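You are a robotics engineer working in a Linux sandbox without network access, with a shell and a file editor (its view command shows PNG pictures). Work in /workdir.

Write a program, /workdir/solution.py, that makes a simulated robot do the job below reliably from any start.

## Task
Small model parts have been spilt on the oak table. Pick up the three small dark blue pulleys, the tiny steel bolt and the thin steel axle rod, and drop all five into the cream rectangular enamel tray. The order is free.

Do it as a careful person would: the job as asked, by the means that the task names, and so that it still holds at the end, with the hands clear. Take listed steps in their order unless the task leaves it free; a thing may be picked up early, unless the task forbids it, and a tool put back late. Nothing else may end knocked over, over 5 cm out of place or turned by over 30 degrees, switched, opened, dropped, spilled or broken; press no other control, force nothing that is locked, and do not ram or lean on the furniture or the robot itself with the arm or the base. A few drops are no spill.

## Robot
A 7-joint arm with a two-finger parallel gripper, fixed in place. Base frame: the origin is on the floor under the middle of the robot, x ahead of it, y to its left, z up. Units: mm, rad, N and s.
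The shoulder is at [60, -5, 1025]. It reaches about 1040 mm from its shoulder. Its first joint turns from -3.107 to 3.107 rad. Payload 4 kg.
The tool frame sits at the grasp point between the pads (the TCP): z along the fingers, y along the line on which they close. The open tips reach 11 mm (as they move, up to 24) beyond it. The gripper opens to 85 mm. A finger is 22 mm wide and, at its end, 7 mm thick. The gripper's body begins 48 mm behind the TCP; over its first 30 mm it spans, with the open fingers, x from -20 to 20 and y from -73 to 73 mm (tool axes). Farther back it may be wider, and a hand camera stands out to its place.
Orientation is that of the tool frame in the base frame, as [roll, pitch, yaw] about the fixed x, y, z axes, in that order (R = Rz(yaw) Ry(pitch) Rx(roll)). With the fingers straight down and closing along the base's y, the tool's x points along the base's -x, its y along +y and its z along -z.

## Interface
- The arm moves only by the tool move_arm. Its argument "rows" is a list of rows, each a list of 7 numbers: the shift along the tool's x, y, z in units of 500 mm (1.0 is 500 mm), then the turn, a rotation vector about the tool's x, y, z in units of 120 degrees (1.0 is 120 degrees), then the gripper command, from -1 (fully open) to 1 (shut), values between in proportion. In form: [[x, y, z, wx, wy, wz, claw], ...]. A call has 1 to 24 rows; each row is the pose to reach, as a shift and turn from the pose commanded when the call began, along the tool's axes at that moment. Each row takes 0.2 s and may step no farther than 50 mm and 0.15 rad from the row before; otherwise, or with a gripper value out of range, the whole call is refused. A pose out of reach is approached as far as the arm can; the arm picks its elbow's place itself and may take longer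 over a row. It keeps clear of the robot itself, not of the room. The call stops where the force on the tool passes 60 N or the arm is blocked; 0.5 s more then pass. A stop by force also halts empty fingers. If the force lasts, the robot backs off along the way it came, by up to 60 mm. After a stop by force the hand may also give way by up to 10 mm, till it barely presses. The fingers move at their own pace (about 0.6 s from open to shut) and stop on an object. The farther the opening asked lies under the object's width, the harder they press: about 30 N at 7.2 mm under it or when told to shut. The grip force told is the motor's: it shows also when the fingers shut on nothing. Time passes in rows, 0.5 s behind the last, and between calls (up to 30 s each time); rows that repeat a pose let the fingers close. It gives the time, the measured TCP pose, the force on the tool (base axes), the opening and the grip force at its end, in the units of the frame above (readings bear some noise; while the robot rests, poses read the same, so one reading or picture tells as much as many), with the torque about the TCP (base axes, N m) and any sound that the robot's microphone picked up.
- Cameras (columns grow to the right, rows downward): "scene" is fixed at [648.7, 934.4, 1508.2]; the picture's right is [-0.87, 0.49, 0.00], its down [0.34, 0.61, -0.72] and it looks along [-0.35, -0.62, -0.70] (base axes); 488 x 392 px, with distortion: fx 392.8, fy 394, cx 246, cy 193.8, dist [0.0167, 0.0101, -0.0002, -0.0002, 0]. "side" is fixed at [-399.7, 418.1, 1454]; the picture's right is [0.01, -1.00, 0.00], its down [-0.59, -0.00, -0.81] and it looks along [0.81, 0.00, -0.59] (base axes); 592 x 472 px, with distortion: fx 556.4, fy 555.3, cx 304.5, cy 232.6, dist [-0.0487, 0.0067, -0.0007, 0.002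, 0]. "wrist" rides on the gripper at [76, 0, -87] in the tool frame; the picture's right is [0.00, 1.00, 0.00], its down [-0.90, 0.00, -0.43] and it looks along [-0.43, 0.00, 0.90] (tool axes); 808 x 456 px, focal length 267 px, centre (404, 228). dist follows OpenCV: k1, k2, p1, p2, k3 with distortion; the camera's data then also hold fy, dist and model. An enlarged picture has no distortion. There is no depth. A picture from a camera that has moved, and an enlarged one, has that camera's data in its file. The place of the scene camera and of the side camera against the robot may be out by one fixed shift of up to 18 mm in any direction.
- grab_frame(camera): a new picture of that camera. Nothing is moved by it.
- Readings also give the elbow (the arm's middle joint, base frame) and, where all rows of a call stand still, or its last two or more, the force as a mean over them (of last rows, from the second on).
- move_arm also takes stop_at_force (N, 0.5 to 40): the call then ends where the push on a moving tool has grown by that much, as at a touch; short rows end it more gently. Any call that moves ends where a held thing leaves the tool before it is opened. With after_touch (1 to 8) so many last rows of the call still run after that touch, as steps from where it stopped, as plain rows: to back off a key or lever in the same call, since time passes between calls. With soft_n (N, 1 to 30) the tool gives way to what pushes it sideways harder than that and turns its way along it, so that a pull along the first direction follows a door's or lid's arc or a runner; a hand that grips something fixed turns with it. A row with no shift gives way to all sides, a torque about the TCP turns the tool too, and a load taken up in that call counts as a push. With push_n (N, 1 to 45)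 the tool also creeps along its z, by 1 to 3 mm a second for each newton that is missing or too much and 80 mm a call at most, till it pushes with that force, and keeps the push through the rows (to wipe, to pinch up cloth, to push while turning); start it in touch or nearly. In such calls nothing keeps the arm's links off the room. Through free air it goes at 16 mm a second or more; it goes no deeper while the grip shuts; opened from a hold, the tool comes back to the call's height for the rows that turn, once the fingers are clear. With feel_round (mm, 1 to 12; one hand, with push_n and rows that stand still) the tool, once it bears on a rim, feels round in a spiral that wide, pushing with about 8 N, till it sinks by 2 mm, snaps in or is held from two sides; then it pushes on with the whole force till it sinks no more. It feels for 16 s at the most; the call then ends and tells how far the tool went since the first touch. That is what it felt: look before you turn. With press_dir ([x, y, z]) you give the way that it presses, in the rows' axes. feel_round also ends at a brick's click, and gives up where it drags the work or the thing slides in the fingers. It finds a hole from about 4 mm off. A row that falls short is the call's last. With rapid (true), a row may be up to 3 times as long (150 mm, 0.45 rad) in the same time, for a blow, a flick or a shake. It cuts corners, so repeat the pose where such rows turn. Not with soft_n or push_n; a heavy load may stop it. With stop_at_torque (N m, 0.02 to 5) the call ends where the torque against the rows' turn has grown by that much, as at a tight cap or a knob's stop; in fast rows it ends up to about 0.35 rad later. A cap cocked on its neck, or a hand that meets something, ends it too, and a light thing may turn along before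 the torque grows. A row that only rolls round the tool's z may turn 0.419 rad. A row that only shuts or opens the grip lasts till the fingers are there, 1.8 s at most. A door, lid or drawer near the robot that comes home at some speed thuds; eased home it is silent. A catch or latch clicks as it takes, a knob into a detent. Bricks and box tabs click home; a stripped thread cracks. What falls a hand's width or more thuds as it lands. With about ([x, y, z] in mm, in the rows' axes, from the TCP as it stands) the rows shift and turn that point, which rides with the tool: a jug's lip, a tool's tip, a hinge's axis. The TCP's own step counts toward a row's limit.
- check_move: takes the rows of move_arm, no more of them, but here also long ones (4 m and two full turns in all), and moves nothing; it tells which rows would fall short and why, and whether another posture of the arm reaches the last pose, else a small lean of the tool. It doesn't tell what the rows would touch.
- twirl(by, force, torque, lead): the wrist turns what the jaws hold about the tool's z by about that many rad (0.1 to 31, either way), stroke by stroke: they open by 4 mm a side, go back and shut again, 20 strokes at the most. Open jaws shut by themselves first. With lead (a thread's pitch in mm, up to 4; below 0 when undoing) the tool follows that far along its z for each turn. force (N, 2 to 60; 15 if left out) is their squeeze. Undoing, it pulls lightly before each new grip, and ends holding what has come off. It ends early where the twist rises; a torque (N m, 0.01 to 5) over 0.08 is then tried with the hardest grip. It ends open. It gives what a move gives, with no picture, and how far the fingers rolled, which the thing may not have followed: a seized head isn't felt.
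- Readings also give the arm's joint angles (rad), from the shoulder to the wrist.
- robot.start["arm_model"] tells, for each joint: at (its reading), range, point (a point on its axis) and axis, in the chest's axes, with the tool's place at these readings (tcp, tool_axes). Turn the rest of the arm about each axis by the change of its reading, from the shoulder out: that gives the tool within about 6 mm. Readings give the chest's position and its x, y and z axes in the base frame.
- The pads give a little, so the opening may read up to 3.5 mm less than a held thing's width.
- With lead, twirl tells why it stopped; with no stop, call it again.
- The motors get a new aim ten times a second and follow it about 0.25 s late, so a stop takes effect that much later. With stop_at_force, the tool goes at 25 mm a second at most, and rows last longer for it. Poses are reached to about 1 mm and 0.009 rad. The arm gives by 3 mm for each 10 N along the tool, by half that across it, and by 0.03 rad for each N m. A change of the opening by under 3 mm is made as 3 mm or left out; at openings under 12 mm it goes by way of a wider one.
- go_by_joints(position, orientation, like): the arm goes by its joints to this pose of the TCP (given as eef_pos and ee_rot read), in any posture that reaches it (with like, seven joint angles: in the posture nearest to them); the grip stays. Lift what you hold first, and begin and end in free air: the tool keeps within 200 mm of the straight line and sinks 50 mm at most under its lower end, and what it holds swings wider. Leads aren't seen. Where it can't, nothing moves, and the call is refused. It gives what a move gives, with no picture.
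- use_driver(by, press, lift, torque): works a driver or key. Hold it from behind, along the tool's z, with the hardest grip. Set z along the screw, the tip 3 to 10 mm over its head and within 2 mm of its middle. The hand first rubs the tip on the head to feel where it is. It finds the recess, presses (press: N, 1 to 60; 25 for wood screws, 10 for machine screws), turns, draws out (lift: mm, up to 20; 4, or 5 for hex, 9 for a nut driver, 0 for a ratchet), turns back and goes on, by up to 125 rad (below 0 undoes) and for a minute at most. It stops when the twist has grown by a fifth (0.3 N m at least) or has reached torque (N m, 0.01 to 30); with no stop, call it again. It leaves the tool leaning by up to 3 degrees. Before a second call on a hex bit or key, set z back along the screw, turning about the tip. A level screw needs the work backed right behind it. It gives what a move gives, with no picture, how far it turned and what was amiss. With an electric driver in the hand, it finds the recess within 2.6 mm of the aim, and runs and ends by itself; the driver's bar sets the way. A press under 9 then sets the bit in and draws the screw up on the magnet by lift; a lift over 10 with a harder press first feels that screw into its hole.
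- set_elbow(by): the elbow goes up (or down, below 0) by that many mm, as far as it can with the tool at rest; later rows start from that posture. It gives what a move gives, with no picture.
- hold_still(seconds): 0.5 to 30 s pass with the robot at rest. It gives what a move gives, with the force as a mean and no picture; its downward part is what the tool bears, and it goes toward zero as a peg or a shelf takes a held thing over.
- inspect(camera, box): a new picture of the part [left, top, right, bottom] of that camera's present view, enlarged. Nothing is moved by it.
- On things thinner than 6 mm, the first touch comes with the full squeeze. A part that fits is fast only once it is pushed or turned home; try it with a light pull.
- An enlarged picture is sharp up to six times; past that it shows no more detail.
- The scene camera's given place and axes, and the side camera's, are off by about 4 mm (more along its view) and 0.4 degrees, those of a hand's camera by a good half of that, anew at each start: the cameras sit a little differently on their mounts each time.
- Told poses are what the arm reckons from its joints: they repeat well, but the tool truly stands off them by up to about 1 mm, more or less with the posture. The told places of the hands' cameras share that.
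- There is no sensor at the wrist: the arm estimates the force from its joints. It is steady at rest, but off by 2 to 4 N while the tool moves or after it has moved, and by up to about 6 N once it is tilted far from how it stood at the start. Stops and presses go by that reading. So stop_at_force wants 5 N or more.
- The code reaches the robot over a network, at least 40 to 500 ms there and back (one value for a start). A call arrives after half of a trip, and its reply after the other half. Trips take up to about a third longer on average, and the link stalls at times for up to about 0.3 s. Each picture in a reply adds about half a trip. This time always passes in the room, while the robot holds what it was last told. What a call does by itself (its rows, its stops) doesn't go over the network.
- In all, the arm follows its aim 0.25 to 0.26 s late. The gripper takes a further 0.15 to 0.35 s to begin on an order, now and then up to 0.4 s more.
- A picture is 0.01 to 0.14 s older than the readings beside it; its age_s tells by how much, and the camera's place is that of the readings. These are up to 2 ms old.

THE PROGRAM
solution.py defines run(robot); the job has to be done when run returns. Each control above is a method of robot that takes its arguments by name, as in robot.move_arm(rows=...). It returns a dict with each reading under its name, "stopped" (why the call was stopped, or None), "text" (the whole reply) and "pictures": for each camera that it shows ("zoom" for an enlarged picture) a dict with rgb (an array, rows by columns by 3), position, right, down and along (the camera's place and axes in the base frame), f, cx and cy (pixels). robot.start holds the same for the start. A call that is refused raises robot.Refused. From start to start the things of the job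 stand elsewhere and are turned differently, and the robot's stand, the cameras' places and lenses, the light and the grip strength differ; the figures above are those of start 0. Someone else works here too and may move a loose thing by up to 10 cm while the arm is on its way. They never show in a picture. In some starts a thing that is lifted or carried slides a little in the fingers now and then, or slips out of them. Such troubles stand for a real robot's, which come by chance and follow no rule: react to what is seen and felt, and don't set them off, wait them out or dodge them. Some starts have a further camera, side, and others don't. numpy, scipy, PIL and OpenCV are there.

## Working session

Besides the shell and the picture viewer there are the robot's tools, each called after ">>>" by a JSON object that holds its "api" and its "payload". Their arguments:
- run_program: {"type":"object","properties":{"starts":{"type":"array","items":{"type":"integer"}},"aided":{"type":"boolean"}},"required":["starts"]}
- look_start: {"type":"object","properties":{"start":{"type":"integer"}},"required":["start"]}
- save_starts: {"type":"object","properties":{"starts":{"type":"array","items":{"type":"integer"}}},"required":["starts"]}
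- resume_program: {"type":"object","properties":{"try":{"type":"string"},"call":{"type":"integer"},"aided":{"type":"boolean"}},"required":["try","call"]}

Start 0 reads:
time_s: 0.0
eef_pos: [425.6, 173.9, 1034.4]
ee_rot: [3.141, 0.0, -3.141]
wrist_force: [0.0, 0.0, 0.0]
torque: [0.0, 0.0, 0.0]
finger_gap: 85.1
grasp_force: 0.1
joint angles: [-0.04, 0.312, -0.648, 1.593, 0.194, 1.302, 2.506]
elbow: [186.2, -12.0, 1426.1]
chest position: [0.0, -0.1, 1024.9]
chest axes: [[1.0, 0.0004, 0.0], [-0.0004, 1.0, 0.0], [0.0, 0.0, 1.0]]
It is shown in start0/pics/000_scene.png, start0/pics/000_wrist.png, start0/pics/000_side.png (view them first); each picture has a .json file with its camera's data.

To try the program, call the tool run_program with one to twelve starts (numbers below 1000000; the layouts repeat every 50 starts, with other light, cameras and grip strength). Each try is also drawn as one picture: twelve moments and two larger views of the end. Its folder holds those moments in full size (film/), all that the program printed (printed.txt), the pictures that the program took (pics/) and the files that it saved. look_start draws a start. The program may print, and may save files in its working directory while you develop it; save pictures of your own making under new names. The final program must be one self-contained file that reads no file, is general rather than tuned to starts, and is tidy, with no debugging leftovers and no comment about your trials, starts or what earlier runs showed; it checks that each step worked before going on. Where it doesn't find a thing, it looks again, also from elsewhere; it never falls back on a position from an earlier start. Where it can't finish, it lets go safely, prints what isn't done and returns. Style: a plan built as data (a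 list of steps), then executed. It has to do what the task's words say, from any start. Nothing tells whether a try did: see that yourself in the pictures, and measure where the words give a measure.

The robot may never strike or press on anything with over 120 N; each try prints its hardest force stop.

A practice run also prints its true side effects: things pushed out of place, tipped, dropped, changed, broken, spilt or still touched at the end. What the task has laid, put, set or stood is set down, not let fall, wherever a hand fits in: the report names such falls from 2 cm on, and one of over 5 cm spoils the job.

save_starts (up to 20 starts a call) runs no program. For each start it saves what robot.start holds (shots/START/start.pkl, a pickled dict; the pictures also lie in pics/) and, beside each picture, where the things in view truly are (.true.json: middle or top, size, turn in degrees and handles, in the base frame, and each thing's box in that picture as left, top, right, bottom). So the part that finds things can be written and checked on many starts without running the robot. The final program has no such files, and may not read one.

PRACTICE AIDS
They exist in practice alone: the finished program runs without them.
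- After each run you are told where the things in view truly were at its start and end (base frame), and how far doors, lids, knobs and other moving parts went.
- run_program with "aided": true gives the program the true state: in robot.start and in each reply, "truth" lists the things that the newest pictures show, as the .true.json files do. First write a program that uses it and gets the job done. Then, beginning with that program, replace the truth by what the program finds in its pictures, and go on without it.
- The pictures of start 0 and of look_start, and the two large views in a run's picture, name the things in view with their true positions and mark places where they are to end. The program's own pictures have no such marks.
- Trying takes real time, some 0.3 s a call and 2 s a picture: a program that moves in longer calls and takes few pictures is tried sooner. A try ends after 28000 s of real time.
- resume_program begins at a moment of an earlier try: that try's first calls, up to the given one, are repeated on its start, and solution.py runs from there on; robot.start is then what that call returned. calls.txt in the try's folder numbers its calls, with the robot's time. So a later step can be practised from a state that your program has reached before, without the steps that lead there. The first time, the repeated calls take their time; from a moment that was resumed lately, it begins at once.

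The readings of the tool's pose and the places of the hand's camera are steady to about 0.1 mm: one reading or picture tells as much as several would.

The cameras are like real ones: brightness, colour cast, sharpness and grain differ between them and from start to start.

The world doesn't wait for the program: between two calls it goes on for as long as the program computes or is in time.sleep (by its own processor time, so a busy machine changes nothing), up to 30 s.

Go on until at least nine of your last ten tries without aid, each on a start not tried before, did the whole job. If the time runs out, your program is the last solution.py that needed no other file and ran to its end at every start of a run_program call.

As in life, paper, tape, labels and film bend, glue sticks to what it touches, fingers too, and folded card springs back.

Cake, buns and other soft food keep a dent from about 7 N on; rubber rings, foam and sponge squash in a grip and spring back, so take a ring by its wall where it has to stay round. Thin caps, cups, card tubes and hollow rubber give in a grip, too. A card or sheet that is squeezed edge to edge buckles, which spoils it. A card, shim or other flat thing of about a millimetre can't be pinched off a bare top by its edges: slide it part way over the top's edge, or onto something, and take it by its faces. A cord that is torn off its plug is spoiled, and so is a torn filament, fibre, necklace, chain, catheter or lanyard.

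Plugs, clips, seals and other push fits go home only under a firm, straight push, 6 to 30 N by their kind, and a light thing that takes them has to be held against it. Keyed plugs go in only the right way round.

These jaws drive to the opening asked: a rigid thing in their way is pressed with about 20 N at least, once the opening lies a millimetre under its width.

```bash
cd /workdir; ls -laR . | head -50; cat start0/pics/*.json; nproc; free -g; python3 -c "import numpy, scipy, cv2, PIL, sys; print(sys.version, numpy.__version__, scipy.__version__, cv2.__version__, PIL.__version__)"; pip list 2>/dev/null
```

```text
.:
total 16
drwxr-xr-x  4 agent agent 4096 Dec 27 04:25 .
drwxr-xr-x 22 root  root  4096 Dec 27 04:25 ..
drwxr-xr-x  2 agent agent 4096 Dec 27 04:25 pics
drwxr-xr-x  3 agent agent 4096 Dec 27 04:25 start0

./pics:
total 8
drwxr-xr-x 2 agent agent 4096 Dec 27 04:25 .
drwxr-xr-x 4 agent agent 4096 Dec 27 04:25 ..

./start0:
total 12
drwxr-xr-x 3 agent agent 4096 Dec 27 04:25 .
drwxr-xr-x 4 agent agent 4096 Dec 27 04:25 ..
drwxr-xr-x 2 agent agent 4096 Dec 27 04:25 pics

./start0/pics:
total 1296
drwxr-xr-x 2 agent agent   4096 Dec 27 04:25 .
drwxr-xr-x 3 agent agent   4096 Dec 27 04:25 ..
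-rw-r--r-- 1 agent agent    271 Jan  1  1970 000_scene.json
-rw-r--r-- 1 agent agent 317517 Jan  1  1970 000_scene.png
-rw-r--r-- 1 agent agent    271 Jan  1  1970 000_side.json
-rw-r--r-- 1 agent agent 458407 Jan  1  1970 000_side.png
-rw-r--r-- 1 agent agent    194 Jan  1  1970 000_wrist.json
-rw-r--r-- 1 agent agent 526049 Jan  1  1970 000_wrist.png
{"position": [648.7, 934.4, 1508.2], "right": [-0.873, 0.4878, 0.0], "down": [0.3408, 0.61, -0.7153], "along": [-0.3489, -0.6245, -0.6988], "f": 392.8, "cx": 246.0, "cy": 193.8, "fy": 394.0, "dist": [0.0167, 0.0101, -0.0002, -0.0002, 0], "model": "radial", "age_s": 0.11}{"position": [-399.7, 418.1, 1454.0], "right": [0.0051, -1.0, 0.0], "down": [-0.5872, -0.003, -0.8094], "along": [0.8094, 0.0041, -0.5872], "f": 556.4, "cx": 304.5, "cy": 232.6, "fy": 555.3, "dist": [-0.0487, 0.0067, -0.0007, 0.002, 0], "model": "radial", "age_s": 0.095}{"position": [349.2, 173.2, 1121.4], "right": [-0.0001, 1.0, 0.0003], "down": [0.9032, -0.0001, 0.4294], "along": [0.4294, 0.0003, -0.9032], "f": 267.2, "cx": 404.0, "cy": 228.0, "age_s": 0.103}2
               total        used        free      shared  buff/cache   available
Mem:               3           0           3           0           0           3
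Swap:              0           0           0
3.13.15 (main, Aug  5 2026, 12:25:43) [GCC 15.3.0] 2.3.5 1.16.1 4.12.0 12.3.0
```

View /workdir/start0/pics/000_scene.png

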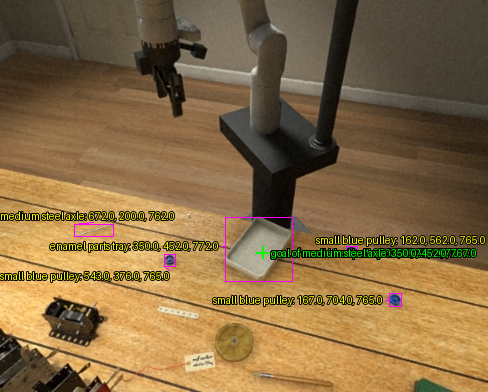

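View /workdir/start0/pics/000_wrist.png

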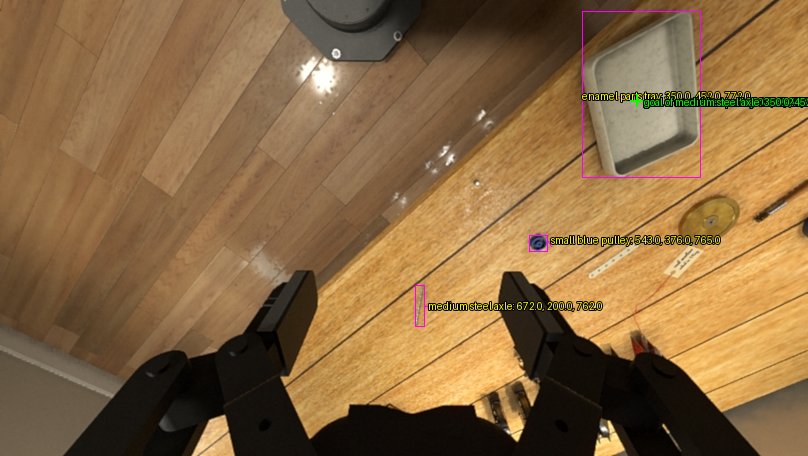

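View /workdir/start0/pics/000_side.png

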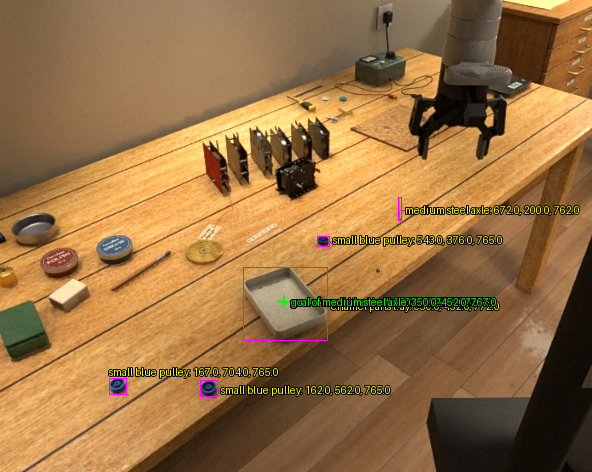

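>>> {"api": "save_starts", "payload": {"starts": [0,1,2,3,4,5,6,7,8,9,10,11,12,13,14,15,16,17,18,19]}}

```text
shots/0: start.pkl, pics/000_scene.true.json, pics/000_wrist.true.json, pics/000_side.true.json
shots/1: start.pkl, pics/000_scene.true.json, pics/000_wrist.true.json, pics/000_side.true.json
shots/2: start.pkl, pics/000_scene.true.json, pics/000_wrist.true.json, pics/000_side.true.json
shots/3: start.pkl, pics/000_scene.true.json, pics/000_wrist.true.json, pics/000_side.true.json
shots/4: start.pkl, pics/000_scene.true.json, pics/000_wrist.true.json, pics/000_side.true.json
shots/5: start.pkl, pics/000_scene.true.json, pics/000_wrist.true.json, pics/000_side.true.json
shots/6: start.pkl, pics/000_scene.true.json, pics/000_wrist.true.json, pics/000_side.true.json
shots/7: start.pkl, pics/000_scene.true.json, pics/000_wrist.true.json, pics/000_side.true.json
shots/8: start.pkl, pics/000_scene.true.json, pics/000_wrist.true.json, pics/000_side.true.json
shots/9: start.pkl, pics/000_scene.true.json, pics/000_wrist.true.json, pics/000_side.true.json
shots/10: start.pkl, pics/000_scene.true.json, pics/000_wrist.true.json, pics/000_side.true.json
shots/11: start.pkl, pics/000_scene.true.json, pics/000_wrist.true.json, pics/000_side.true.json
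shots/12: start.pkl, pics/000_scene.true.json, pics/000_wrist.true.json, pics/000_side.true.json
shots/13: start.pkl, pics/000_scene.true.json, pics/000_wrist.true.json, pics/000_side.true.json
shots/14: start.pkl, pics/000_scene.true.json, pics/000_wrist.true.json, pics/000_side.true.json
shots/15: start.pkl, pics/000_scene.true.json, pics/000_wrist.true.json, pics/000_side.true.json
shots/16: start.pkl, pics/000_scene.true.json, pics/000_wrist.true.json, pics/000_side.true.json
shots/17: start.pkl, pics/000_scene.true.json, pics/000_wrist.true.json, pics/000_side.true.json
shots/18: start.pkl, pics/000_scene.true.json, pics/000_wrist.true.json, pics/000_side.true.json
shots/19: start.pkl, pics/000_scene.true.json, pics/000_wrist.true.json, pics/000_side.true.json
```

```bash
cd /workdir; ls shots/0 shots/0/pics; cat shots/0/pics/*.true.json; python3 -c "
import pickle
s=pickle.load(open('shots/0/start.pkl','rb'))
for k,v in s.items():
    if k=='pictures':
        for c,p in v.items(): print(c,{a:(b if a!='rgb' else b.shape) for a,b in p.items()})
    else: print(k,v)
"
```

```text
shots/0:
pics
start.pkl

shots/0/pics:
000_scene.json
000_scene.png
000_scene.true.json
000_side.json
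000_side.png
000_side.true.json
000_wrist.json
000_wrist.png
000_wrist.true.json
{"time_s": 0.0, "things": [{"name": "small blue pulley", "centre": [162.0, 562.0, 765.0], "size": [24.0, 24.0, 10.0], "yaw": 12.0, "tilt": 0, "foot_top_z": [760.0, 770.0], "box": [346, 246, 357, 257]}, {"name": "enamel parts tray", "centre": [350.0, 452.0, 772.0], "size": [150.0, 100.0, 25.0], "yaw": 29.0, "tilt": 0, "foot_top_z": [760.0, 785.0], "box": [225, 217, 292, 281]}, {"name": "small blue pulley", "centre": [543.0, 376.0, 765.0], "size": [24.0, 24.0, 10.0], "yaw": 110.0, "tilt": 0, "foot_top_z": [760.0, 770.0], "box": [164, 254, 175, 266]}, {"name": "small blue pulley", "centre": [167.0, 704.0, 765.0], "size": [24.0, 24.0, 10.0], "yaw": -143.0, "tilt": 0, "foot_top_z": [760.0, 770.0], "box": [389, 293, 401, 306]}, {"name": "medium steel axle", "centre": [672.0, 200.0, 762.0], "size": [4.0, 90.0, 4.0], "yaw": 84.0, "tilt": 0, "foot_top_z": [760.0, 764.0], "box": [74, 224, 113, 236]}]}{"time_s": 0.0, "things": [{"name": "small blue pulley", "centre": [162.0, 562.0, 765.0], "size": [24.0, 24.0, 10.0], "yaw": 12.0, "tilt": 0, "foot_top_z": [760.0, 770.0], "box": [200, 380, 217, 396]}, {"name": "enamel parts tray", "centre": [350.0, 452.0, 772.0], "size": [150.0, 100.0, 25.0], "yaw": 29.0, "tilt": 0, "foot_top_z": [760.0, 785.0], "box": [243, 267, 327, 340]}, {"name": "small blue pulley", "centre": [543.0, 376.0, 765.0], "size": [24.0, 24.0, 10.0], "yaw": 110.0, "tilt": 0, "foot_top_z": [760.0, 770.0], "box": [317, 236, 329, 246]}, {"name": "small blue pulley", "centre": [167.0, 704.0, 765.0], "size": [24.0, 24.0, 10.0], "yaw": -143.0, "tilt": 0, "foot_top_z": [760.0, 770.0], "box": [109, 378, 126, 394]}, {"name": "medium steel axle", "centre": [672.0, 200.0, 762.0], "size": [4.0, 90.0, 4.0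], "yaw": 84.0, "tilt": 0, "foot_top_z": [760.0, 764.0], "box": [398, 197, 401, 220]}]}{"time_s": 0.0, "things": [{"name": "small blue pulley", "centre": [162.0, 562.0, 765.0], "size": [24.0, 24.0, 10.0], "yaw": 12.0, "tilt": 0, "foot_top_z": [760.0, 770.0]}, {"name": "enamel parts tray", "centre": [350.0, 452.0, 772.0], "size": [150.0, 100.0, 25.0], "yaw": 29.0, "tilt": 0, "foot_top_z": [760.0, 785.0], "box": [582, 11, 700, 177]}, {"name": "small blue pulley", "centre": [543.0, 376.0, 765.0], "size": [24.0, 24.0, 10.0], "yaw": 110.0, "tilt": 0, "foot_top_z": [760.0, 770.0], "box": [529, 235, 547, 251]}, {"name": "small blue pulley", "centre": [167.0, 704.0, 765.0], "size": [24.0, 24.0, 10.0], "yaw": -143.0, "tilt": 0, "foot_top_z": [760.0, 770.0]}, {"name": "medium steel axle", "centre": [672.0, 200.0, 762.0], "size": [4.0, 90.0, 4.0], "yaw": 84.0, "tilt": 0, "foot_top_z": [760.0, 764.0], "box": [415, 285, 424, 326]}]}stopped None
text time_s: 0.0
eef_pos: [425.6, 173.9, 1034.4]
ee_rot: [3.141, 0.0, -3.141]
wrist_force: [0.0, 0.0, 0.0]
torque: [0.0, 0.0, 0.0]
finger_gap: 85.1
grasp_force: 0.1
joint angles: [-0.04, 0.312, -0.648, 1.593, 0.194, 1.302, 2.506]
elbow: [186.2, -12.0, 1426.1]
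chest position: [0.0, -0.1, 1024.9]
chest axes: [[1.0, 0.0004, 0.0], [-0.0004, 1.0, 0.0], [0.0, 0.0, 1.0]]
time_s 0.0
eef_pos [425.6, 173.9, 1034.4]
ee_rot [3.141, 0.0, -3.141]
wrist_force [0.0, 0.0, 0.0]
torque [0.0, 0.0, 0.0]
finger_gap 85.1
grasp_force 0.1
joint angles [-0.04, 0.312, -0.648, 1.593, 0.194, 1.302, 2.506]
elbow [186.2, -12.0, 1426.1]
chest position [0.0, -0.1, 1024.9]
chest axes [[1.0, 0.0004, 0.0], [-0.0004, 1.0, 0.0], [0.0, 0.0, 1.0]]
scene {'position': array([ 648.7,  934.4, 1508.2]), 'right': array([-0.873 ,  0.4878,  0.    ]), 'down': array([ 0.3408,  0.61  , -0.7153]), 'along': array([-0.3489, -0.6245, -0.6988]), 'f': 392.8, 'cx': 246.0, 'cy': 193.8, 'fy': 394.0, 'dist': array([ 0.0167,  0.0101, -0.0002, -0.0002,  0.    ]), 'model': 'radial', 'age_s': 0.11, 'rgb': (392, 488, 3)}
wrist {'position': array([ 349.2,  173.2, 1121.4]), 'right': array([-1.e-04,  1.e+00,  3.e-04]), 'down': array([ 9.032e-01, -1.000e-04,  4.294e-01]), 'along': array([ 4.294e-01,  3.000e-04, -9.032e-01]), 'f': 267.2, 'cx': 404.0, 'cy': 228.0, 'age_s': 0.103, 'rgb': (456, 808, 3)}
side {'position': array([-399.7,  418.1, 1454. ]), 'right': array([ 0.0051, -1.    ,  0.    ]), 'down': array([-0.5872, -0.003 , -0.8094]), 'along': array([ 0.8094,  0.0041, -0.5872]), 'f': 556.4, 'cx': 304.5, 'cy': 232.6, 'fy': 555.3, 'dist': array([-0.0487,  0.0067, -0.0007,  0.002 ,  0.    ]), 'model': 'radial', 'age_s': 0.095, 'rgb': (472, 592, 3)}
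arm_model {'at': [-0.03997, 0.31311, -0.64717, 1.59261, 0.19373, 1.30114, 2.50629], 'range': [[-3.05433, 3.05433], [-2.19911, 2.19911], [-3.05433, 3.05433], [0.03491, 2.53073], [-3.05433, 3.05433], [-2.04204, 2.04204], [-3.05433, 3.05433]], 'point': [[60.0, 0.0, -128.4], [59.8, -5.4, 0.0], [124.3, -14.3, 200.1], [185.6, -11.7, 401.5], [343.8, 112.8, 347.1], [425.9, 173.5, 318.9], [425.7, 173.7, 151.4]], 'axis': [[0.0, 0.0, 1.0], [0.04, 0.9992, 0.0], [-0.3078, 0.0123, -0.9514], [-0.5412, 0.8201, 0.1858], [-0.7756, -0.5722, 0.2665], [-0.5936, 0.8047, 0.0001], [0.0002, 0.0, 1.0]], 'slides': [False, False, False, False, False, False, False], 'tcp': [425.7, 173.7, 9.4], 'tool_axes': [[-1.0, -0.0003, 0.0002], [-0.0003, 1.0, 0.0], [-0.0002, 0.0, -1.0]]}
```

```bash
cd /workdir; cat > ls_starts.py <<'E'
import pickle,json,glob,sys,os
for i in sorted(int(x) for x in os.listdir('shots')):
    s=pickle.load(open(f'shots/{i}/start.pkl','rb'))
    th={}
    for f in glob.glob(f'shots/{i}/pics/*.true.json'):
        for t in json.load(open(f))['things']:
            k=(t['name'],tuple(t['centre']))
            th.setdefault(k,[t,[]])
            if 'box' in t: th[k][1].append(f.split('_')[-1][:2])
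    print(i,s['eef_pos'],s['ee_rot'],s['chest position'],{c:(p['rgb'].shape[:2],round(p['f']),list(p['position'].round().astype(int).tolist())) for c,p in s['pictures'].items()})
    for k in sorted(th):
        t,c=th[k]; print('    ',t['name'],t['centre'],t['size'],t['yaw'],t['tilt'],c)
E
python3 ls_starts.py
```

```text
0 [425.6, 173.9, 1034.4] [3.141, 0.0, -3.141] [0.0, -0.1, 1024.9] {'scene': ((392, 488), 393, [649, 934, 1508]), 'wrist': ((456, 808), 267, [349, 173, 1121]), 'side': ((472, 592), 556, [-400, 418, 1454])}
     enamel parts tray [350.0, 452.0, 772.0] [150.0, 100.0, 25.0] 29.0 0 ['wr', 'si', 'sc']
     medium steel axle [672.0, 200.0, 762.0] [4.0, 90.0, 4.0] 84.0 0 ['wr', 'si', 'sc']
     small blue pulley [162.0, 562.0, 765.0] [24.0, 24.0, 10.0] 12.0 0 ['si', 'sc']
     small blue pulley [167.0, 704.0, 765.0] [24.0, 24.0, 10.0] -143.0 0 ['si', 'sc']
     small blue pulley [543.0, 376.0, 765.0] [24.0, 24.0, 10.0] 110.0 0 ['wr', 'si', 'sc']
1 [288.5, 378.3, 1022.9] [3.14, 0.0, -3.14] [-0.0, -0.2, 1024.8] {'scene': ((392, 488), 424, [817, -266, 1474]), 'wrist': ((456, 808), 267, [213, 377, 1110]), 'side': ((472, 592), 516, [905, 675, 1474])}
     brass flywheel [541.0, 513.0, 764.0] [76.0, 76.0, 8.0] -45.0 0 ['wr', 'si', 'sc']
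     enamel parts tray [432.0, 277.0, 772.0] [150.0, 100.0, 25.0] 67.0 0 ['wr', 'si', 'sc']
     grease brush [482.0, 626.0, 765.0] [147.0, 10.0, 10.0] -37.0 0 ['wr', 'si', 'sc']
     medium perforated strip [611.0, 400.0, 761.0] [89.0, 12.0, 1.0] -41.0 0 ['wr', 'si', 'sc']
     medium steel axle [563.0, 253.0, 762.0] [4.0, 90.0, 4.0] 125.0 0 ['wr', 'si', 'sc']
     small blue pulley [198.0, 477.0, 765.0] [24.0, 24.0, 10.0] -79.0 0 ['wr', 'si', 'sc']
     small blue pulley [374.0, 523.0, 765.0] [24.0, 24.0, 10.0] 83.0 0 ['wr', 'si', 'sc']
     small blue pulley [717.0, 89.0, 765.0] [24.0, 24.0, 10.0] -121.0 0 ['si', 'sc']
     small steel bolt [752.0, 184.0, 764.0] [8.0, 7.0, 9.0] -9.0 0 ['si']
     tie-on ticket [614.0, 513.0, 760.0] [55.0, 30.0, 0.0] 160.0 0 ['wr', 'si', 'sc']
2 [486.7, 10.3, 1041.5] [3.141, 0.002, -3.14] [0.1, 0.1, 1024.7] {'scene': ((392, 488), 373, [1042, 92, 1540]), 'wrist': ((456, 808), 267, [412, 10, 1128]), 'side': ((472, 592), 528, [40, 669, 1540])}
     enamel parts tray [527.0, 352.0, 772.0] [150.0, 100.0, 25.0] 143.0 0 ['wr', 'si', 'sc']
     medium steel axle [810.0, 234.0, 762.0] [4.0, 90.0, 4.0] -142.0 0 ['wr', 'si', 'sc']
     small blue pulley [334.0, 495.0, 765.0] [24.0, 24.0, 10.0] 62.0 0 ['si', 'sc']
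     small blue pulley [467.0, 603.0, 765.0] [24.0, 24.0, 10.0] 130.0 0 ['si', 'sc']
     small blue pulley [556.0, 229.0, 765.0] [24.0, 24.0, 10.0] 45.0 0 ['wr', 'si', 'sc']
3 [504.1, 68.8, 1030.6] [-3.142, 0.0, 3.141] [0.1, -0.1, 1025.0] {'scene': ((392, 488), 523, [-329, 539, 1415]), 'wrist': ((456, 808), 267, [429, 68, 1118]), 'side': ((472, 592), 504, [553, 1061, 1457])}
     enamel parts tray [443.0, 453.0, 772.0] [150.0, 100.0, 25.0] 55.0 0 ['wr', 'si', 'sc']
     medium steel axle [754.0, 293.0, 762.0] [4.0, 90.0, 4.0] 105.0 0 ['si', 'sc']
     small blue pulley [256.0, 513.0, 765.0] [24.0, 24.0, 10.0] -129.0 0 ['si', 'sc']
     small blue pulley [277.0, 706.0, 765.0] [24.0, 24.0, 10.0] -43.0 0 ['si', 'sc']
     small blue pulley [581.0, 335.0, 765.0] [24.0, 24.0, 10.0] -132.0 0 ['wr', 'si', 'sc']
4 [456.8, -52.0, 1065.5] [3.142, 0.002, 3.14] [-0.0, -0.0, 1024.8] {'scene': ((392, 488), 366, [1023, 176, 1665]), 'wrist': ((456, 808), 267, [382, -51, 1152]), 'side': ((472, 592), 566, [954, -371, 1941])}
     enamel parts tray [496.0, 285.0, 772.0] [150.0, 100.0, 25.0] 153.0 0 ['wr', 'si', 'sc']
     medium steel axle [801.0, -13.0, 762.0] [4.0, 90.0, 4.0] 97.0 0 ['wr', 'si', 'sc']
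     small blue pulley [264.0, 546.0, 765.0] [24.0, 24.0, 10.0] 79.0 0 ['si', 'sc']
     small blue pulley [395.0, 476.0, 765.0] [24.0, 24.0, 10.0] 66.0 0 ['wr', 'si', 'sc']
     small blue pulley [828.0, 133.0, 765.0] [24.0, 24.0, 10.0] 160.0 0 ['wr', 'si', 'sc']
5 [456.2, -63.7, 1055.9] [3.14, 0.0, -3.14] [-0.0, 0.1, 1024.9] {'scene': ((392, 488), 375, [1152, 204, 1595]), 'wrist': ((456, 808), 267, [381, -64, 1143]), 'side': ((472, 592), 443, [-49, 870, 1595])}
     enamel parts tray [503.0, 321.0, 772.0] [150.0, 100.0, 25.0] 125.0 0 ['wr', 'si', 'sc']
     medium steel axle [762.0, -22.0, 762.0] [4.0, 90.0, 4.0] -98.0 0 ['wr', 'si', 'sc']
     small blue pulley [111.0, 605.0, 765.0] [24.0, 24.0, 10.0] 78.0 0 ['si', 'sc']
     small blue pulley [339.0, 420.0, 765.0] [24.0, 24.0, 10.0] -146.0 0 ['wr', 'si', 'sc']
     small blue pulley [832.0, 128.0, 765.0] [24.0, 24.0, 10.0] 38.0 0 ['wr', 'si', 'sc']
6 [160.3, 425.8, 1067.4] [-3.142, 0.0, -3.141] [-0.1, -0.2, 1024.7] {'scene': ((392, 488), 382, [941, -81, 1447]), 'wrist': ((456, 808), 267, [84, 426, 1154]), 'side': ((472, 592), 537, [378, 1021, 1447])}
     enamel parts tray [499.0, 464.0, 772.0] [150.0, 100.0, 25.0] -137.0 0 ['wr', 'si', 'sc']
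     medium steel axle [693.0, 273.0, 762.0] [4.0, 90.0, 4.0] -132.0 0 ['wr', 'si', 'sc']
     small blue pulley [292.0, 653.0, 765.0] [24.0, 24.0, 10.0] -146.0 0 ['wr', 'si', 'sc']
     small blue pulley [518.0, 355.0, 765.0] [24.0, 24.0, 10.0] 101.0 0 ['wr', 'si', 'sc']
     small blue pulley [674.0, 172.0, 765.0] [24.0, 24.0, 10.0] -103.0 0 ['wr', 'si', 'sc']
7 [190.7, 418.3, 1057.1] [-3.141, -0.002, -3.141] [0.0, -0.1, 1024.8] {'scene': ((392, 488), 461, [124, 943, 1356]), 'wrist': ((456, 808), 267, [116, 419, 1144]), 'side': ((472, 592), 509, [753, -240, 1356])}
     brass flywheel [470.0, 584.0, 764.0] [76.0, 76.0, 8.0] -45.0 0 ['wr', 'si', 'sc']
     enamel parts tray [281.0, 527.0, 772.0] [150.0, 100.0, 25.0] -86.0 0 ['wr', 'si', 'sc']
     medium steel axle [587.0, 276.0, 762.0] [4.0, 90.0, 4.0] 22.0 0 ['wr', 'si', 'sc']
     small blue pulley [145.0, 498.0, 765.0] [24.0, 24.0, 10.0] 71.0 0 ['wr', 'si', 'sc']
     small blue pulley [274.0, 369.0, 765.0] [24.0, 24.0, 10.0] 26.0 0 ['wr', 'si', 'sc']
     small blue pulley [580.0, 165.0, 765.0] [24.0, 24.0, 10.0] -5.0 0 ['si', 'sc']
8 [285.0, 333.5, 1010.4] [-3.138, -0.002, -3.135] [-0.1, 0.1, 1024.8] {'scene': ((392, 488), 372, [944, 17, 1557]), 'wrist': ((456, 808), 267, [210, 334, 1097]), 'side': ((472, 592), 494, [554, 1133, 1364])}
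     enamel parts tray [467.0, 396.0, 772.0] [150.0, 100.0, 25.0] 15.0 0 ['wr', 'si', 'sc']
     medium steel axle [779.0, 279.0, 762.0] [4.0, 90.0, 4.0] 100.0 0 ['wr', 'si', 'sc']
     small blue pulley [239.0, 644.0, 765.0] [24.0, 24.0, 10.0] -74.0 0 ['wr', 'si', 'sc']
     small blue pulley [313.0, 500.0, 765.0] [24.0, 24.0, 10.0] -176.0 0 ['wr', 'si', 'sc']
     small blue pulley [513.0, 279.0, 765.0] [24.0, 24.0, 10.0] 17.0 0 ['wr', 'si', 'sc']
9 [72.6, 453.6, 1067.4] [3.14, 0.002, -3.138] [-0.1, -0.1, 1025.0] {'scene': ((392, 488), 415, [508, -354, 1488]), 'wrist': ((456, 808), 267, [-4, 453, 1154]), 'side': ((472, 592), 461, [166, 855, 1645])}
     enamel parts tray [416.0, 386.0, 772.0] [150.0, 100.0, 25.0] -83.0 0 ['wr', 'si', 'sc']
     medium steel axle [585.0, 181.0, 762.0] [4.0, 90.0, 4.0] 139.0 0 ['wr', 'si', 'sc']
     small blue pulley [68.0, 604.0, 765.0] [24.0, 24.0, 10.0] 70.0 0 ['wr', 'si', 'sc']
     small blue pulley [133.0, 581.0, 765.0] [24.0, 24.0, 10.0] 140.0 0 ['wr', 'si', 'sc']
     small blue pulley [712.0, 227.0, 765.0] [24.0, 24.0, 10.0] -98.0 0 ['wr', 'si', 'sc']
10 [451.8, 83.1, 1078.0] [3.142, 0.0, -3.14] [0.0, 0.0, 1024.7] {'scene': ((392, 488), 356, [902, 713, 1588]), 'wrist': ((456, 808), 267, [377, 84, 1165]), 'side': ((472, 592), 433, [-15, 822, 1588])}
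     enamel parts tray [482.0, 306.0, 772.0] [150.0, 100.0, 25.0] -137.0 0 ['wr', 'si', 'sc']
     medium steel axle [776.0, 127.0, 762.0] [4.0, 90.0, 4.0] -29.0 0 ['wr', 'si', 'sc']
     small blue pulley [250.0, 711.0, 765.0] [24.0, 24.0, 10.0] -115.0 0 ['si', 'sc']
     small blue pulley [311.0, 392.0, 765.0] [24.0, 24.0, 10.0] -113.0 0 ['wr', 'si', 'sc']
     small blue pulley [587.0, 434.0, 765.0] [24.0, 24.0, 10.0] -178.0 0 ['wr', 'si', 'sc']
11 [499.9, 142.1, 1014.2] [3.14, 0.0, 3.142] [0.2, 0.0, 1024.7] {'scene': ((392, 488), 418, [536, 965, 1446]), 'wrist': ((456, 808), 267, [424, 143, 1101]), 'side': ((472, 592), 501, [-156, 656, 1520])}Traceback (most recent call last):
  File "/workdir/ls_starts.py", line 12, in <module>
    t,c=th[k]; print('    ',t['name'],t['centre'],t['size'],t['yaw'],t['tilt'],c)
                                                  ~^^^^^^^^
KeyError: 'size'
```

```bash
cd /workdir; sed -i "s/t\['size'\],t\['yaw'\],t\['tilt'\]/t.get('size'),t.get('yaw'),t.get('tilt')/" ls_starts.py; python3 ls_starts.py | sed -n '/^11 /,$p'; cat shots/11/pics/000_wrist.true.json
```

```text
11 [499.9, 142.1, 1014.2] [3.14, 0.0, 3.142] [0.2, 0.0, 1024.7] {'scene': ((392, 488), 418, [536, 965, 1446]), 'wrist': ((456, 808), 267, [424, 143, 1101]), 'side': ((472, 592), 501, [-156, 656, 1520])}
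     electric motor shaft [771.0, 408.0, 792.0] None None None ['si', 'sc']
     enamel parts tray [487.0, 367.0, 772.0] [150.0, 100.0, 25.0] -42.0 0 ['wr', 'si', 'sc']
     knurled brush cap [772.0, 409.0, 814.0] [10.0, 10.0, 9.0] -45.0 0 ['sc']
     medium perforated strip [611.0, 470.0, 761.0] [89.0, 12.0, 1.0] -41.0 0 ['wr', 'si', 'sc']
     medium steel axle [656.0, 51.0, 762.0] [4.0, 90.0, 4.0] -155.0 0 ['wr', 'si', 'sc']
     small blue pulley [185.0, 581.0, 765.0] [24.0, 24.0, 10.0] -86.0 0 ['si', 'sc']
     small blue pulley [313.0, 449.0, 765.0] [24.0, 24.0, 10.0] -168.0 0 ['si', 'sc']
     small blue pulley [597.0, 199.0, 765.0] [24.0, 24.0, 10.0] -75.0 0 ['wr', 'si', 'sc']
12 [58.0, 371.6, 1069.6] [-3.142, 0.0, -3.14] [-0.1, -0.1, 1024.7] {'scene': ((392, 488), 450, [904, 631, 1446]), 'wrist': ((456, 808), 267, [-17, 371, 1157]), 'side': ((472, 592), 537, [620, -303, 1447])}
     enamel parts tray [390.0, 328.0, 772.0] [150.0, 100.0, 25.0] -45.0 0 ['wr', 'si', 'sc']
     medium steel axle [591.0, 176.0, 762.0] [4.0, 90.0, 4.0] 9.0 0 ['wr', 'si', 'sc']
     small blue pulley [131.0, 572.0, 765.0] [24.0, 24.0, 10.0] -155.0 0 ['wr', 'si', 'sc']
     small blue pulley [164.0, 625.0, 765.0] [24.0, 24.0, 10.0] -119.0 0 ['wr', 'si', 'sc']
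     small blue pulley [501.0, 171.0, 765.0] [24.0, 24.0, 10.0] 22.0 0 ['wr', 'si', 'sc']
     small steel bolt [667.0, 208.0, 764.0] [8.0, 7.0, 9.0] 46.0 0 ['si']
13 [430.0, 285.2, 1007.9] [3.14, 0.0, -3.14] [-0.1, -0.1, 1024.8] {'scene': ((392, 488), 381, [1070, 157, 1444]), 'wrist': ((456, 808), 267, [353, 285, 1095]), 'side': ((472, 592), 506, [-242, 802, 1376])}
     brass flywheel [505.0, 619.0, 764.0] [76.0, 76.0, 8.0] -45.0 0 ['wr', 'si', 'sc']
     electric motor [765.0, 433.0, 792.0] [108.0, 65.0, 64.0] -45.0 0 ['wr', 'si', 'sc']
     electric motor reversing lever [792.0, 399.0, 799.0] None None None ['wr', 'sc']
     electric motor shaft [736.0, 443.0, 792.0] None None None ['wr', 'si', 'sc']
     enamel parts tray [336.0, 429.0, 772.0] [150.0, 100.0, 25.0] -74.0 0 ['wr', 'si', 'sc']
     knurled brush cap [737.0, 444.0, 814.0] [10.0, 10.0, 9.0] -45.0 0 ['sc']
     medium perforated strip [576.0, 506.0, 761.0] [89.0, 12.0, 1.0] -41.0 0 ['wr', 'si', 'sc']
     medium steel axle [583.0, 253.0, 762.0] [4.0, 90.0, 4.0] -97.0 0 ['wr', 'si', 'sc']
     small blue pulley [174.0, 640.0, 765.0] [24.0, 24.0, 10.0] 176.0 0 ['si', 'sc']
     small blue pulley [316.0, 666.0, 765.0] [24.0, 24.0, 10.0] 99.0 0 ['wr', 'si', 'sc']
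     small blue pulley [751.0, 221.0, 765.0] [24.0, 24.0, 10.0] 31.0 0 ['wr', 'si', 'sc']
     small steel bolt [437.0, 509.0, 764.0] [8.0, 7.0, 9.0] 162.0 0 ['wr']
     tie-on ticket [579.0, 619.0, 760.0] [55.0, 30.0, 0.0] 160.0 0 ['wr', 'si', 'sc']
14 [186.5, 326.1, 1102.7] [-3.141, 0.0, -3.14] [0.2, 0.1, 1024.8] {'scene': ((392, 488), 377, [1022, -268, 1403]), 'wrist': ((456, 808), 267, [110, 327, 1189]), 'side': ((472, 592), 508, [739, 963, 1403])}
     enamel parts tray [551.0, 256.0, 772.0] [150.0, 100.0, 25.0] -51.0 0 ['wr', 'si', 'sc']
     medium steel axle [738.0, 9.0, 762.0] [4.0, 90.0, 4.0] -116.0 0 ['si', 'sc']
     small blue pulley [302.0, 464.0, 765.0] [24.0, 24.0, 10.0] 67.0 0 ['wr', 'si', 'sc']
     small blue pulley [367.0, 661.0, 765.0] [24.0, 24.0, 10.0] 112.0 0 ['wr', 'si', 'sc']
     small blue pulley [552.0, 424.0, 765.0] [24.0, 24.0, 10.0] -44.0 0 ['wr', 'si', 'sc']
15 [65.6, 455.1, 1021.6] [-3.141, 0.0, 3.141] [0.0, 0.1, 1024.9] {'scene': ((392, 488), 428, [1114, 479, 1518]), 'wrist': ((456, 808), 267, [-11, 455, 1109]), 'side': ((472, 592), 506, [582, -407, 1605])}
     enamel parts tray [405.0, 380.0, 772.0] [150.0, 100.0, 25.0] 49.0 0 ['wr', 'si', 'sc']
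     medium steel axle [819.0, 95.0, 762.0] [4.0, 90.0, 4.0] -28.0 0 ['si', 'sc']
     small blue pulley [125.0, 588.0, 765.0] [24.0, 24.0, 10.0] 77.0 0 ['wr', 'si', 'sc']
     small blue pulley [181.0, 594.0, 765.0] [24.0, 24.0, 10.0] 125.0 0 ['wr', 'si', 'sc']
     small blue pulley [440.0, 208.0, 765.0] [24.0, 24.0, 10.0] 35.0 0 ['si', 'sc']
16 [397.8, 178.9, 1062.0] [3.142, 0.0, 3.14] [0.0, -0.0, 1024.9] {'scene': ((392, 488), 523, [-231, 504, 1373]), 'wrist': ((456, 808), 267, [321, 179, 1149]), 'side': ((472, 592), 542, [614, 968, 1372])}
     enamel parts tray [457.0, 310.0, 772.0] [150.0, 100.0, 25.0] 56.0 0 ['wr', 'si', 'sc']
     medium steel axle [710.0, 293.0, 762.0] [4.0, 90.0, 4.0] -90.0 0 ['wr', 'si', 'sc']
     small blue pulley [335.0, 569.0, 765.0] [24.0, 24.0, 10.0] 76.0 0 ['wr', 'si', 'sc']
     small blue pulley [404.0, 512.0, 765.0] [24.0, 24.0, 10.0] 136.0 0 ['wr', 'si', 'sc']
     small blue pulley [679.0, 170.0, 765.0] [24.0, 24.0, 10.0] -89.0 0 ['wr', 'si', 'sc']
17 [314.5, 324.9, 1002.2] [3.14, 0.0, -3.142] [-0.1, -0.1, 1024.9] {'scene': ((392, 488), 422, [786, 380, 1581]), 'wrist': ((456, 808), 267, [239, 326, 1089]), 'side': ((472, 592), 467, [392, -193, 1582])}
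     brass flywheel [505.0, 548.0, 764.0] [76.0, 76.0, 8.0] -45.0 0 ['wr', 'si', 'sc']
     enamel parts tray [425.0, 320.0, 772.0] [150.0, 100.0, 25.0] -96.0 0 ['wr', 'si', 'sc']
     grease brush [447.0, 661.0, 765.0] [147.0, 10.0, 10.0] -37.0 0 ['wr', 'si', 'sc']
     medium perforated strip [576.0, 435.0, 761.0] [89.0, 12.0, 1.0] -41.0 0 ['wr', 'si', 'sc']
     medium steel axle [563.0, 236.0, 762.0] [4.0, 90.0, 4.0] 50.0 0 ['wr', 'si', 'sc']
     small blue pulley [198.0, 606.0, 765.0] [24.0, 24.0, 10.0] 53.0 0 ['wr', 'si', 'sc']
     small blue pulley [206.0, 505.0, 765.0] [24.0, 24.0, 10.0] -94.0 0 ['wr', 'si', 'sc']
     small blue pulley [544.0, 100.0, 765.0] [24.0, 24.0, 10.0] 166.0 0 ['si', 'sc']
     tie-on ticket [579.0, 548.0, 760.0] [55.0, 30.0, 0.0] 160.0 0 ['si', 'sc']
18 [494.3, 100.2, 1036.5] [-3.141, 0.0, 3.141] [0.0, 0.0, 1024.8] {'scene': ((392, 488), 440, [-123, 852, 1433]), 'wrist': ((456, 808), 267, [417, 100, 1123]), 'side': ((472, 592), 491, [1134, 212, 1362])}
     enamel parts tray [496.0, 382.0, 772.0] [150.0, 100.0, 25.0] 122.0 0 ['wr', 'si', 'sc']
     medium steel axle [755.0, 343.0, 762.0] [4.0, 90.0, 4.0] 165.0 0 ['si', 'sc']
     small blue pulley [290.0, 708.0, 765.0] [24.0, 24.0, 10.0] -96.0 0 ['si', 'sc']
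     small blue pulley [341.0, 637.0, 765.0] [24.0, 24.0, 10.0] 87.0 0 ['si', 'sc']
     small blue pulley [660.0, 314.0, 765.0] [24.0, 24.0, 10.0] -32.0 0 ['wr', 'si', 'sc']
     small steel bolt [675.0, 428.0, 764.0] [8.0, 7.0, 9.0] -179.0 0 ['si']
19 [206.6, 410.9, 1065.7] [3.142, 0.0, -3.14] [0.1, 0.2, 1024.8] {'scene': ((392, 488), 523, [941, -659, 1583]), 'wrist': ((456, 808), 267, [131, 411, 1152]), 'side': ((472, 592), 471, [1210, 302, 1398])}
     enamel parts tray [518.0, 248.0, 772.0] [150.0, 100.0, 25.0] 160.0 0 ['wr', 'si', 'sc']
     medium steel axle [826.0, 181.0, 762.0] [4.0, 90.0, 4.0] 104.0 0 ['wr', 'si', 'sc']
     small blue pulley [368.0, 467.0, 765.0] [24.0, 24.0, 10.0] -42.0 0 ['wr', 'si', 'sc']
     small blue pulley [420.0, 533.0, 765.0] [24.0, 24.0, 10.0] -117.0 0 ['wr', 'si', 'sc']
     small blue pulley [645.0, 387.0, 765.0] [24.0, 24.0, 10.0] -15.0 0 ['wr', 'si', 'sc']
{"time_s": 0.0, "things": [{"name": "small blue pulley", "centre": [185.0, 581.0, 765.0], "size": [24.0, 24.0, 10.0], "yaw": -86.0, "tilt": 0, "foot_top_z": [760.0, 770.0]}, {"name": "enamel parts tray", "centre": [487.0, 367.0, 772.0], "size": [150.0, 100.0, 25.0], "yaw": -42.0, "tilt": 0, "foot_top_z": [760.0, 785.0], "box": [515, 76, 674, 224]}, {"name": "small blue pulley", "centre": [597.0, 199.0, 765.0], "size": [24.0, 24.0, 10.0], "yaw": -75.0, "tilt": 0, "foot_top_z": [760.0, 770.0], "box": [434, 227, 452, 244]}, {"name": "small blue pulley", "centre": [313.0, 449.0, 765.0], "size": [24.0, 24.0, 10.0], "yaw": -168.0, "tilt": 0, "foot_top_z": [760.0, 770.0]}, {"name": "medium steel axle", "centre": [656.0, 51.0, 762.0], "size": [4.0, 90.0, 4.0], "yaw": -155.0, "tilt": 0, "foot_top_z": [760.0, 764.0], "box": [316, 257, 369, 281]}, {"name": "medium perforated strip", "centre":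 [611.0, 470.0, 761.0], "size": [89.0, 12.0, 1.0], "yaw": -41.0, "tilt": 0, "foot_top_z": [760.0, 761.0], "box": [600, 220, 658, 263]}, {"name": "knurled brush cap", "centre": [772.0, 409.0, 814.0], "size": [10.0, 10.0, 9.0], "yaw": -45.0, "tilt": 0, "foot_top_z": [810.0, 819.0]}, {"name": "electric motor shaft", "centre": [771.0, 408.0, 792.0], "moves": "turns", "axis": [-0.71, -0.71, 0.0], "pivot": [761.0, 398.0, 792.0], "now": 0.0, "shut_open": [0.0, 360.0]}]}
```

>>> {"api": "save_starts", "payload": {"starts": [20,21,22,23,24,25,26,27,28,29]}}

```text
shots/20: start.pkl, pics/000_scene.true.json, pics/000_wrist.true.json, pics/000_side.true.json
shots/21: start.pkl, pics/000_scene.true.json, pics/000_wrist.true.json, pics/000_side.true.json
shots/22: start.pkl, pics/000_scene.true.json, pics/000_wrist.true.json, pics/000_side.true.json
shots/23: start.pkl, pics/000_scene.true.json, pics/000_wrist.true.json, pics/000_side.true.json
shots/24: start.pkl, pics/000_scene.true.json, pics/000_wrist.true.json, pics/000_side.true.json
shots/25: start.pkl, pics/000_scene.true.json, pics/000_wrist.true.json, pics/000_side.true.json
shots/26: start.pkl, pics/000_scene.true.json, pics/000_wrist.true.json, pics/000_side.true.json
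shots/27: start.pkl, pics/000_scene.true.json, pics/000_wrist.true.json, pics/000_side.true.json
shots/28: start.pkl, pics/000_scene.true.json, pics/000_wrist.true.json, pics/000_side.true.json
shots/29: start.pkl, pics/000_scene.true.json, pics/000_wrist.true.json, pics/000_side.true.json
```

```bash
cd /workdir; python3 ls_starts.py | sed -n '/^20 /,$p' | grep -v -e flywheel -e brush -e strip -e ticket -e motor; mkdir -p v; python3 -c "
from PIL import Image
for c,n in (('scene',4),('side',3),('wrist',2)):
  for part in range(2):
    ims=[Image.open(f'shots/{i}/pics/000_{c}.png').convert('RGB') for i in range(part*12,part*12+ (12 if n==4 else 9 if n==3 else 6))]
    w,h=ims[0].size
    M=Image.new('RGB',(w*n,h*3))
    for k,im in enumerate(ims): M.paste(im,((k%n)*w,(k//n)*h))
    M.save(f'v/m_{c}{part}.png')
"
```

```text
20 [326.0, 325.5, 1072.4] [3.138, 0.0, 3.138] [-0.1, 0.2, 1024.8] {'scene': ((392, 488), 417, [1100, 504, 1458]), 'wrist': ((456, 808), 267, [251, 325, 1159]), 'side': ((472, 592), 538, [556, -300, 1580])}
     enamel parts tray [483.0, 336.0, 772.0] [150.0, 100.0, 25.0] 67.0 0 ['wr', 'si', 'sc']
     medium steel axle [768.0, 153.0, 762.0] [4.0, 90.0, 4.0] -53.0 0 ['wr', 'si', 'sc']
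     small blue pulley [259.0, 544.0, 765.0] [24.0, 24.0, 10.0] -47.0 0 ['wr', 'si', 'sc']
     small blue pulley [297.0, 704.0, 765.0] [24.0, 24.0, 10.0] -4.0 0 ['wr', 'si', 'sc']
     small blue pulley [542.0, 181.0, 765.0] [24.0, 24.0, 10.0] -168.0 0 ['wr', 'si', 'sc']
21 [348.8, 297.6, 1067.7] [-3.141, 0.0, -3.141] [-0.0, -0.0, 1024.8] {'scene': ((392, 488), 432, [589, 984, 1474]), 'wrist': ((456, 808), 267, [273, 297, 1155]), 'side': ((472, 592), 517, [-58, 762, 1475])}
     enamel parts tray [423.0, 451.0, 772.0] [150.0, 100.0, 25.0] -43.0 0 ['wr', 'si', 'sc']
     medium steel axle [622.0, 255.0, 762.0] [4.0, 90.0, 4.0] 38.0 0 ['wr', 'si', 'sc']
     small blue pulley [282.0, 607.0, 765.0] [24.0, 24.0, 10.0] 129.0 0 ['wr', 'si', 'sc']
     small blue pulley [377.0, 719.0, 765.0] [24.0, 24.0, 10.0] 1.0 0 ['wr', 'si', 'sc']
     small blue pulley [748.0, 318.0, 765.0] [24.0, 24.0, 10.0] 21.0 0 ['wr', 'si', 'sc']
22 [386.5, 248.5, 1003.4] [3.14, -0.003, 3.138] [-0.0, 0.0, 1024.9] {'scene': ((392, 488), 431, [-38, 814, 1410]), 'wrist': ((456, 808), 267, [311, 250, 1091]), 'side': ((472, 592), 531, [704, -338, 1410])}
     enamel parts tray [489.0, 335.0, 772.0] [150.0, 100.0, 25.0] -132.0 0 ['wr', 'si', 'sc']
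     medium steel axle [747.0, 126.0, 762.0] [4.0, 90.0, 4.0] -52.0 0 ['wr', 'si', 'sc']
     small blue pulley [312.0, 584.0, 765.0] [24.0, 24.0, 10.0] 152.0 0 ['wr', 'si', 'sc']
     small blue pulley [428.0, 593.0, 765.0] [24.0, 24.0, 10.0] 68.0 0 ['wr', 'si', 'sc']
     small blue pulley [653.0, 163.0, 765.0] [24.0, 24.0, 10.0] -168.0 0 ['wr', 'si', 'sc']
     small steel bolt [687.0, 147.0, 764.0] [8.0, 7.0, 9.0] 87.0 0 ['si']
23 [114.1, 422.2, 1030.4] [3.141, 0.0, 3.141] [-0.1, -0.1, 1024.8] {'scene': ((392, 488), 410, [954, -12, 1456]), 'wrist': ((456, 808), 267, [39, 423, 1117]), 'side': ((472, 592), 613, [853, 863, 1431])}
     enamel parts tray [588.0, 336.0, 772.0] [150.0, 100.0, 25.0] 15.0 0 ['wr', 'si', 'sc']
     medium steel axle [687.0, 203.0, 762.0] [4.0, 90.0, 4.0] -10.0 0 ['wr', 'si', 'sc']
     small blue pulley [457.0, 602.0, 765.0] [24.0, 24.0, 10.0] -81.0 0 ['wr', 'si', 'sc']
     small blue pulley [499.0, 488.0, 765.0] [24.0, 24.0, 10.0] -69.0 0 ['wr', 'si', 'sc']
     small blue pulley [632.0, 465.0, 765.0] [24.0, 24.0, 10.0] 8.0 0 ['wr', 'si', 'sc']
     small steel bolt [675.0, 414.0, 764.0] [8.0, 7.0, 9.0] 93.0 0 ['si']
24 [212.6, 407.6, 1006.6] [-3.142, 0.0, -3.14] [0.0, 0.1, 1024.8] {'scene': ((392, 488), 423, [1082, 352, 1517]), 'wrist': ((456, 808), 267, [136, 408, 1093]), 'side': ((472, 592), 459, [619, 1031, 1430])}
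     enamel parts tray [490.0, 397.0, 772.0] [150.0, 100.0, 25.0] 178.0 0 ['wr', 'si', 'sc']
     medium steel axle [760.0, 103.0, 762.0] [4.0, 90.0, 4.0] 137.0 0 ['si', 'sc']
     small blue pulley [122.0, 578.0, 765.0] [24.0, 24.0, 10.0] -92.0 0 ['wr', 'si', 'sc']
     small blue pulley [295.0, 421.0, 765.0] [24.0, 24.0, 10.0] 47.0 0 ['wr', 'si', 'sc']
     small blue pulley [448.0, 255.0, 765.0] [24.0, 24.0, 10.0] 13.0 0 ['wr', 'si', 'sc']
25 [86.0, 451.9, 1034.8] [3.141, 0.0, -3.14] [-0.1, -0.1, 1024.8] {'scene': ((392, 488), 424, [529, 877, 1562]), 'wrist': ((456, 808), 267, [11, 451, 1122]), 'side': ((472, 592), 578, [536, -332, 1444])}
     enamel parts tray [435.0, 358.0, 772.0] [150.0, 100.0, 25.0] 119.0 0 ['wr', 'si', 'sc']
     medium steel axle [726.0, 179.0, 762.0] [4.0, 90.0, 4.0] 131.0 0 ['si', 'sc']
     small blue pulley [257.0, 610.0, 765.0] [24.0, 24.0, 10.0] 90.0 0 ['wr', 'si', 'sc']
     small blue pulley [348.0, 490.0, 765.0] [24.0, 24.0, 10.0] 105.0 0 ['wr', 'si', 'sc']
     small blue pulley [541.0, 473.0, 765.0] [24.0, 24.0, 10.0] 104.0 0 ['wr', 'si', 'sc']
     small steel bolt [566.0, 323.0, 764.0] [8.0, 7.0, 9.0] -67.0 0 ['si']
26 [404.9, 217.6, 1074.8] [-3.142, 0.0, -3.141] [0.1, -0.1, 1024.8] {'scene': ((392, 488), 392, [834, 696, 1626]), 'wrist': ((456, 808), 267, [329, 217, 1162]), 'side': ((472, 592), 461, [-67, 814, 1530])}
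     enamel parts tray [529.0, 379.0, 772.0] [150.0, 100.0, 25.0] 14.0 0 ['wr', 'si', 'sc']
     medium steel axle [752.0, 116.0, 762.0] [4.0, 90.0, 4.0] 168.0 0 ['wr', 'si', 'sc']
     small blue pulley [175.0, 598.0, 765.0] [24.0, 24.0, 10.0] 178.0 0 ['si', 'sc']
     small blue pulley [222.0, 478.0, 765.0] [24.0, 24.0, 10.0] -89.0 0 ['wr', 'si', 'sc']
     small blue pulley [602.0, 139.0, 765.0] [24.0, 24.0, 10.0] 15.0 0 ['wr', 'si', 'sc']
27 [427.2, -70.4, 1102.8] [-3.141, 0.0, 3.142] [0.1, 0.2, 1024.7] {'scene': ((392, 488), 457, [1063, 458, 1344]), 'wrist': ((456, 808), 267, [352, -70, 1190]), 'side': ((472, 592), 615, [74, 1047, 1617])}
     enamel parts tray [472.0, 345.0, 772.0] [150.0, 100.0, 25.0] 127.0 0 ['wr', 'si', 'sc']
     medium steel axle [683.0, 184.0, 762.0] [4.0, 90.0, 4.0] -26.0 0 ['si', 'sc']
     small blue pulley [307.0, 345.0, 765.0] [24.0, 24.0, 10.0] 109.0 0 ['wr', 'si', 'sc']
     small blue pulley [366.0, 298.0, 765.0] [24.0, 24.0, 10.0] -91.0 0 ['wr', 'si', 'sc']
     small blue pulley [549.0, 120.0, 765.0] [24.0, 24.0, 10.0] 10.0 0 ['wr', 'si', 'sc']
28 [309.1, 334.0, 1092.3] [-3.141, 0.0, -3.141] [0.0, -0.1, 1024.6] {'scene': ((392, 488), 518, [-334, 972, 1769]), 'wrist': ((456, 808), 267, [234, 333, 1179]), 'side': ((472, 592), 449, [622, 1031, 1547])}
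     enamel parts tray [402.0, 526.0, 772.0] [150.0, 100.0, 25.0] -142.0 0 ['wr', 'si', 'sc']
     medium steel axle [824.0, 203.0, 762.0] [4.0, 90.0, 4.0] 157.0 0 ['wr', 'si', 'sc']
     small blue pulley [162.0, 661.0, 765.0] [24.0, 24.0, 10.0] 134.0 0 ['wr', 'si', 'sc']
     small blue pulley [329.0, 613.0, 765.0] [24.0, 24.0, 10.0] -122.0 0 ['wr', 'si', 'sc']
     small blue pulley [642.0, 376.0, 765.0] [24.0, 24.0, 10.0] 98.0 0 ['wr', 'si', 'sc']
29 [507.6, -56.6, 1065.5] [3.141, 0.0, -3.141] [0.0, 0.0, 1024.8] {'scene': ((392, 488), 478, [-208, 729, 1352]), 'wrist': ((456, 808), 267, [432, -56, 1152]), 'side': ((472, 592), 488, [1162, 501, 1372])}
     enamel parts tray [416.0, 424.0, 772.0] [150.0, 100.0, 25.0] 102.0 0 ['wr', 'si', 'sc']
     medium steel axle [729.0, 287.0, 762.0] [4.0, 90.0, 4.0] 135.0 0 ['wr', 'si', 'sc']
     small blue pulley [273.0, 550.0, 765.0] [24.0, 24.0, 10.0] 76.0 0 ['si', 'sc']
     small blue pulley [333.0, 680.0, 765.0] [24.0, 24.0, 10.0] 123.0 0 ['si', 'sc']
     small blue pulley [793.0, 222.0, 765.0] [24.0, 24.0, 10.0] -4.0 0 ['si', 'sc']
     small steel bolt [479.0, 270.0, 764.0] [8.0, 7.0, 9.0] -6.0 0 ['wr']
```

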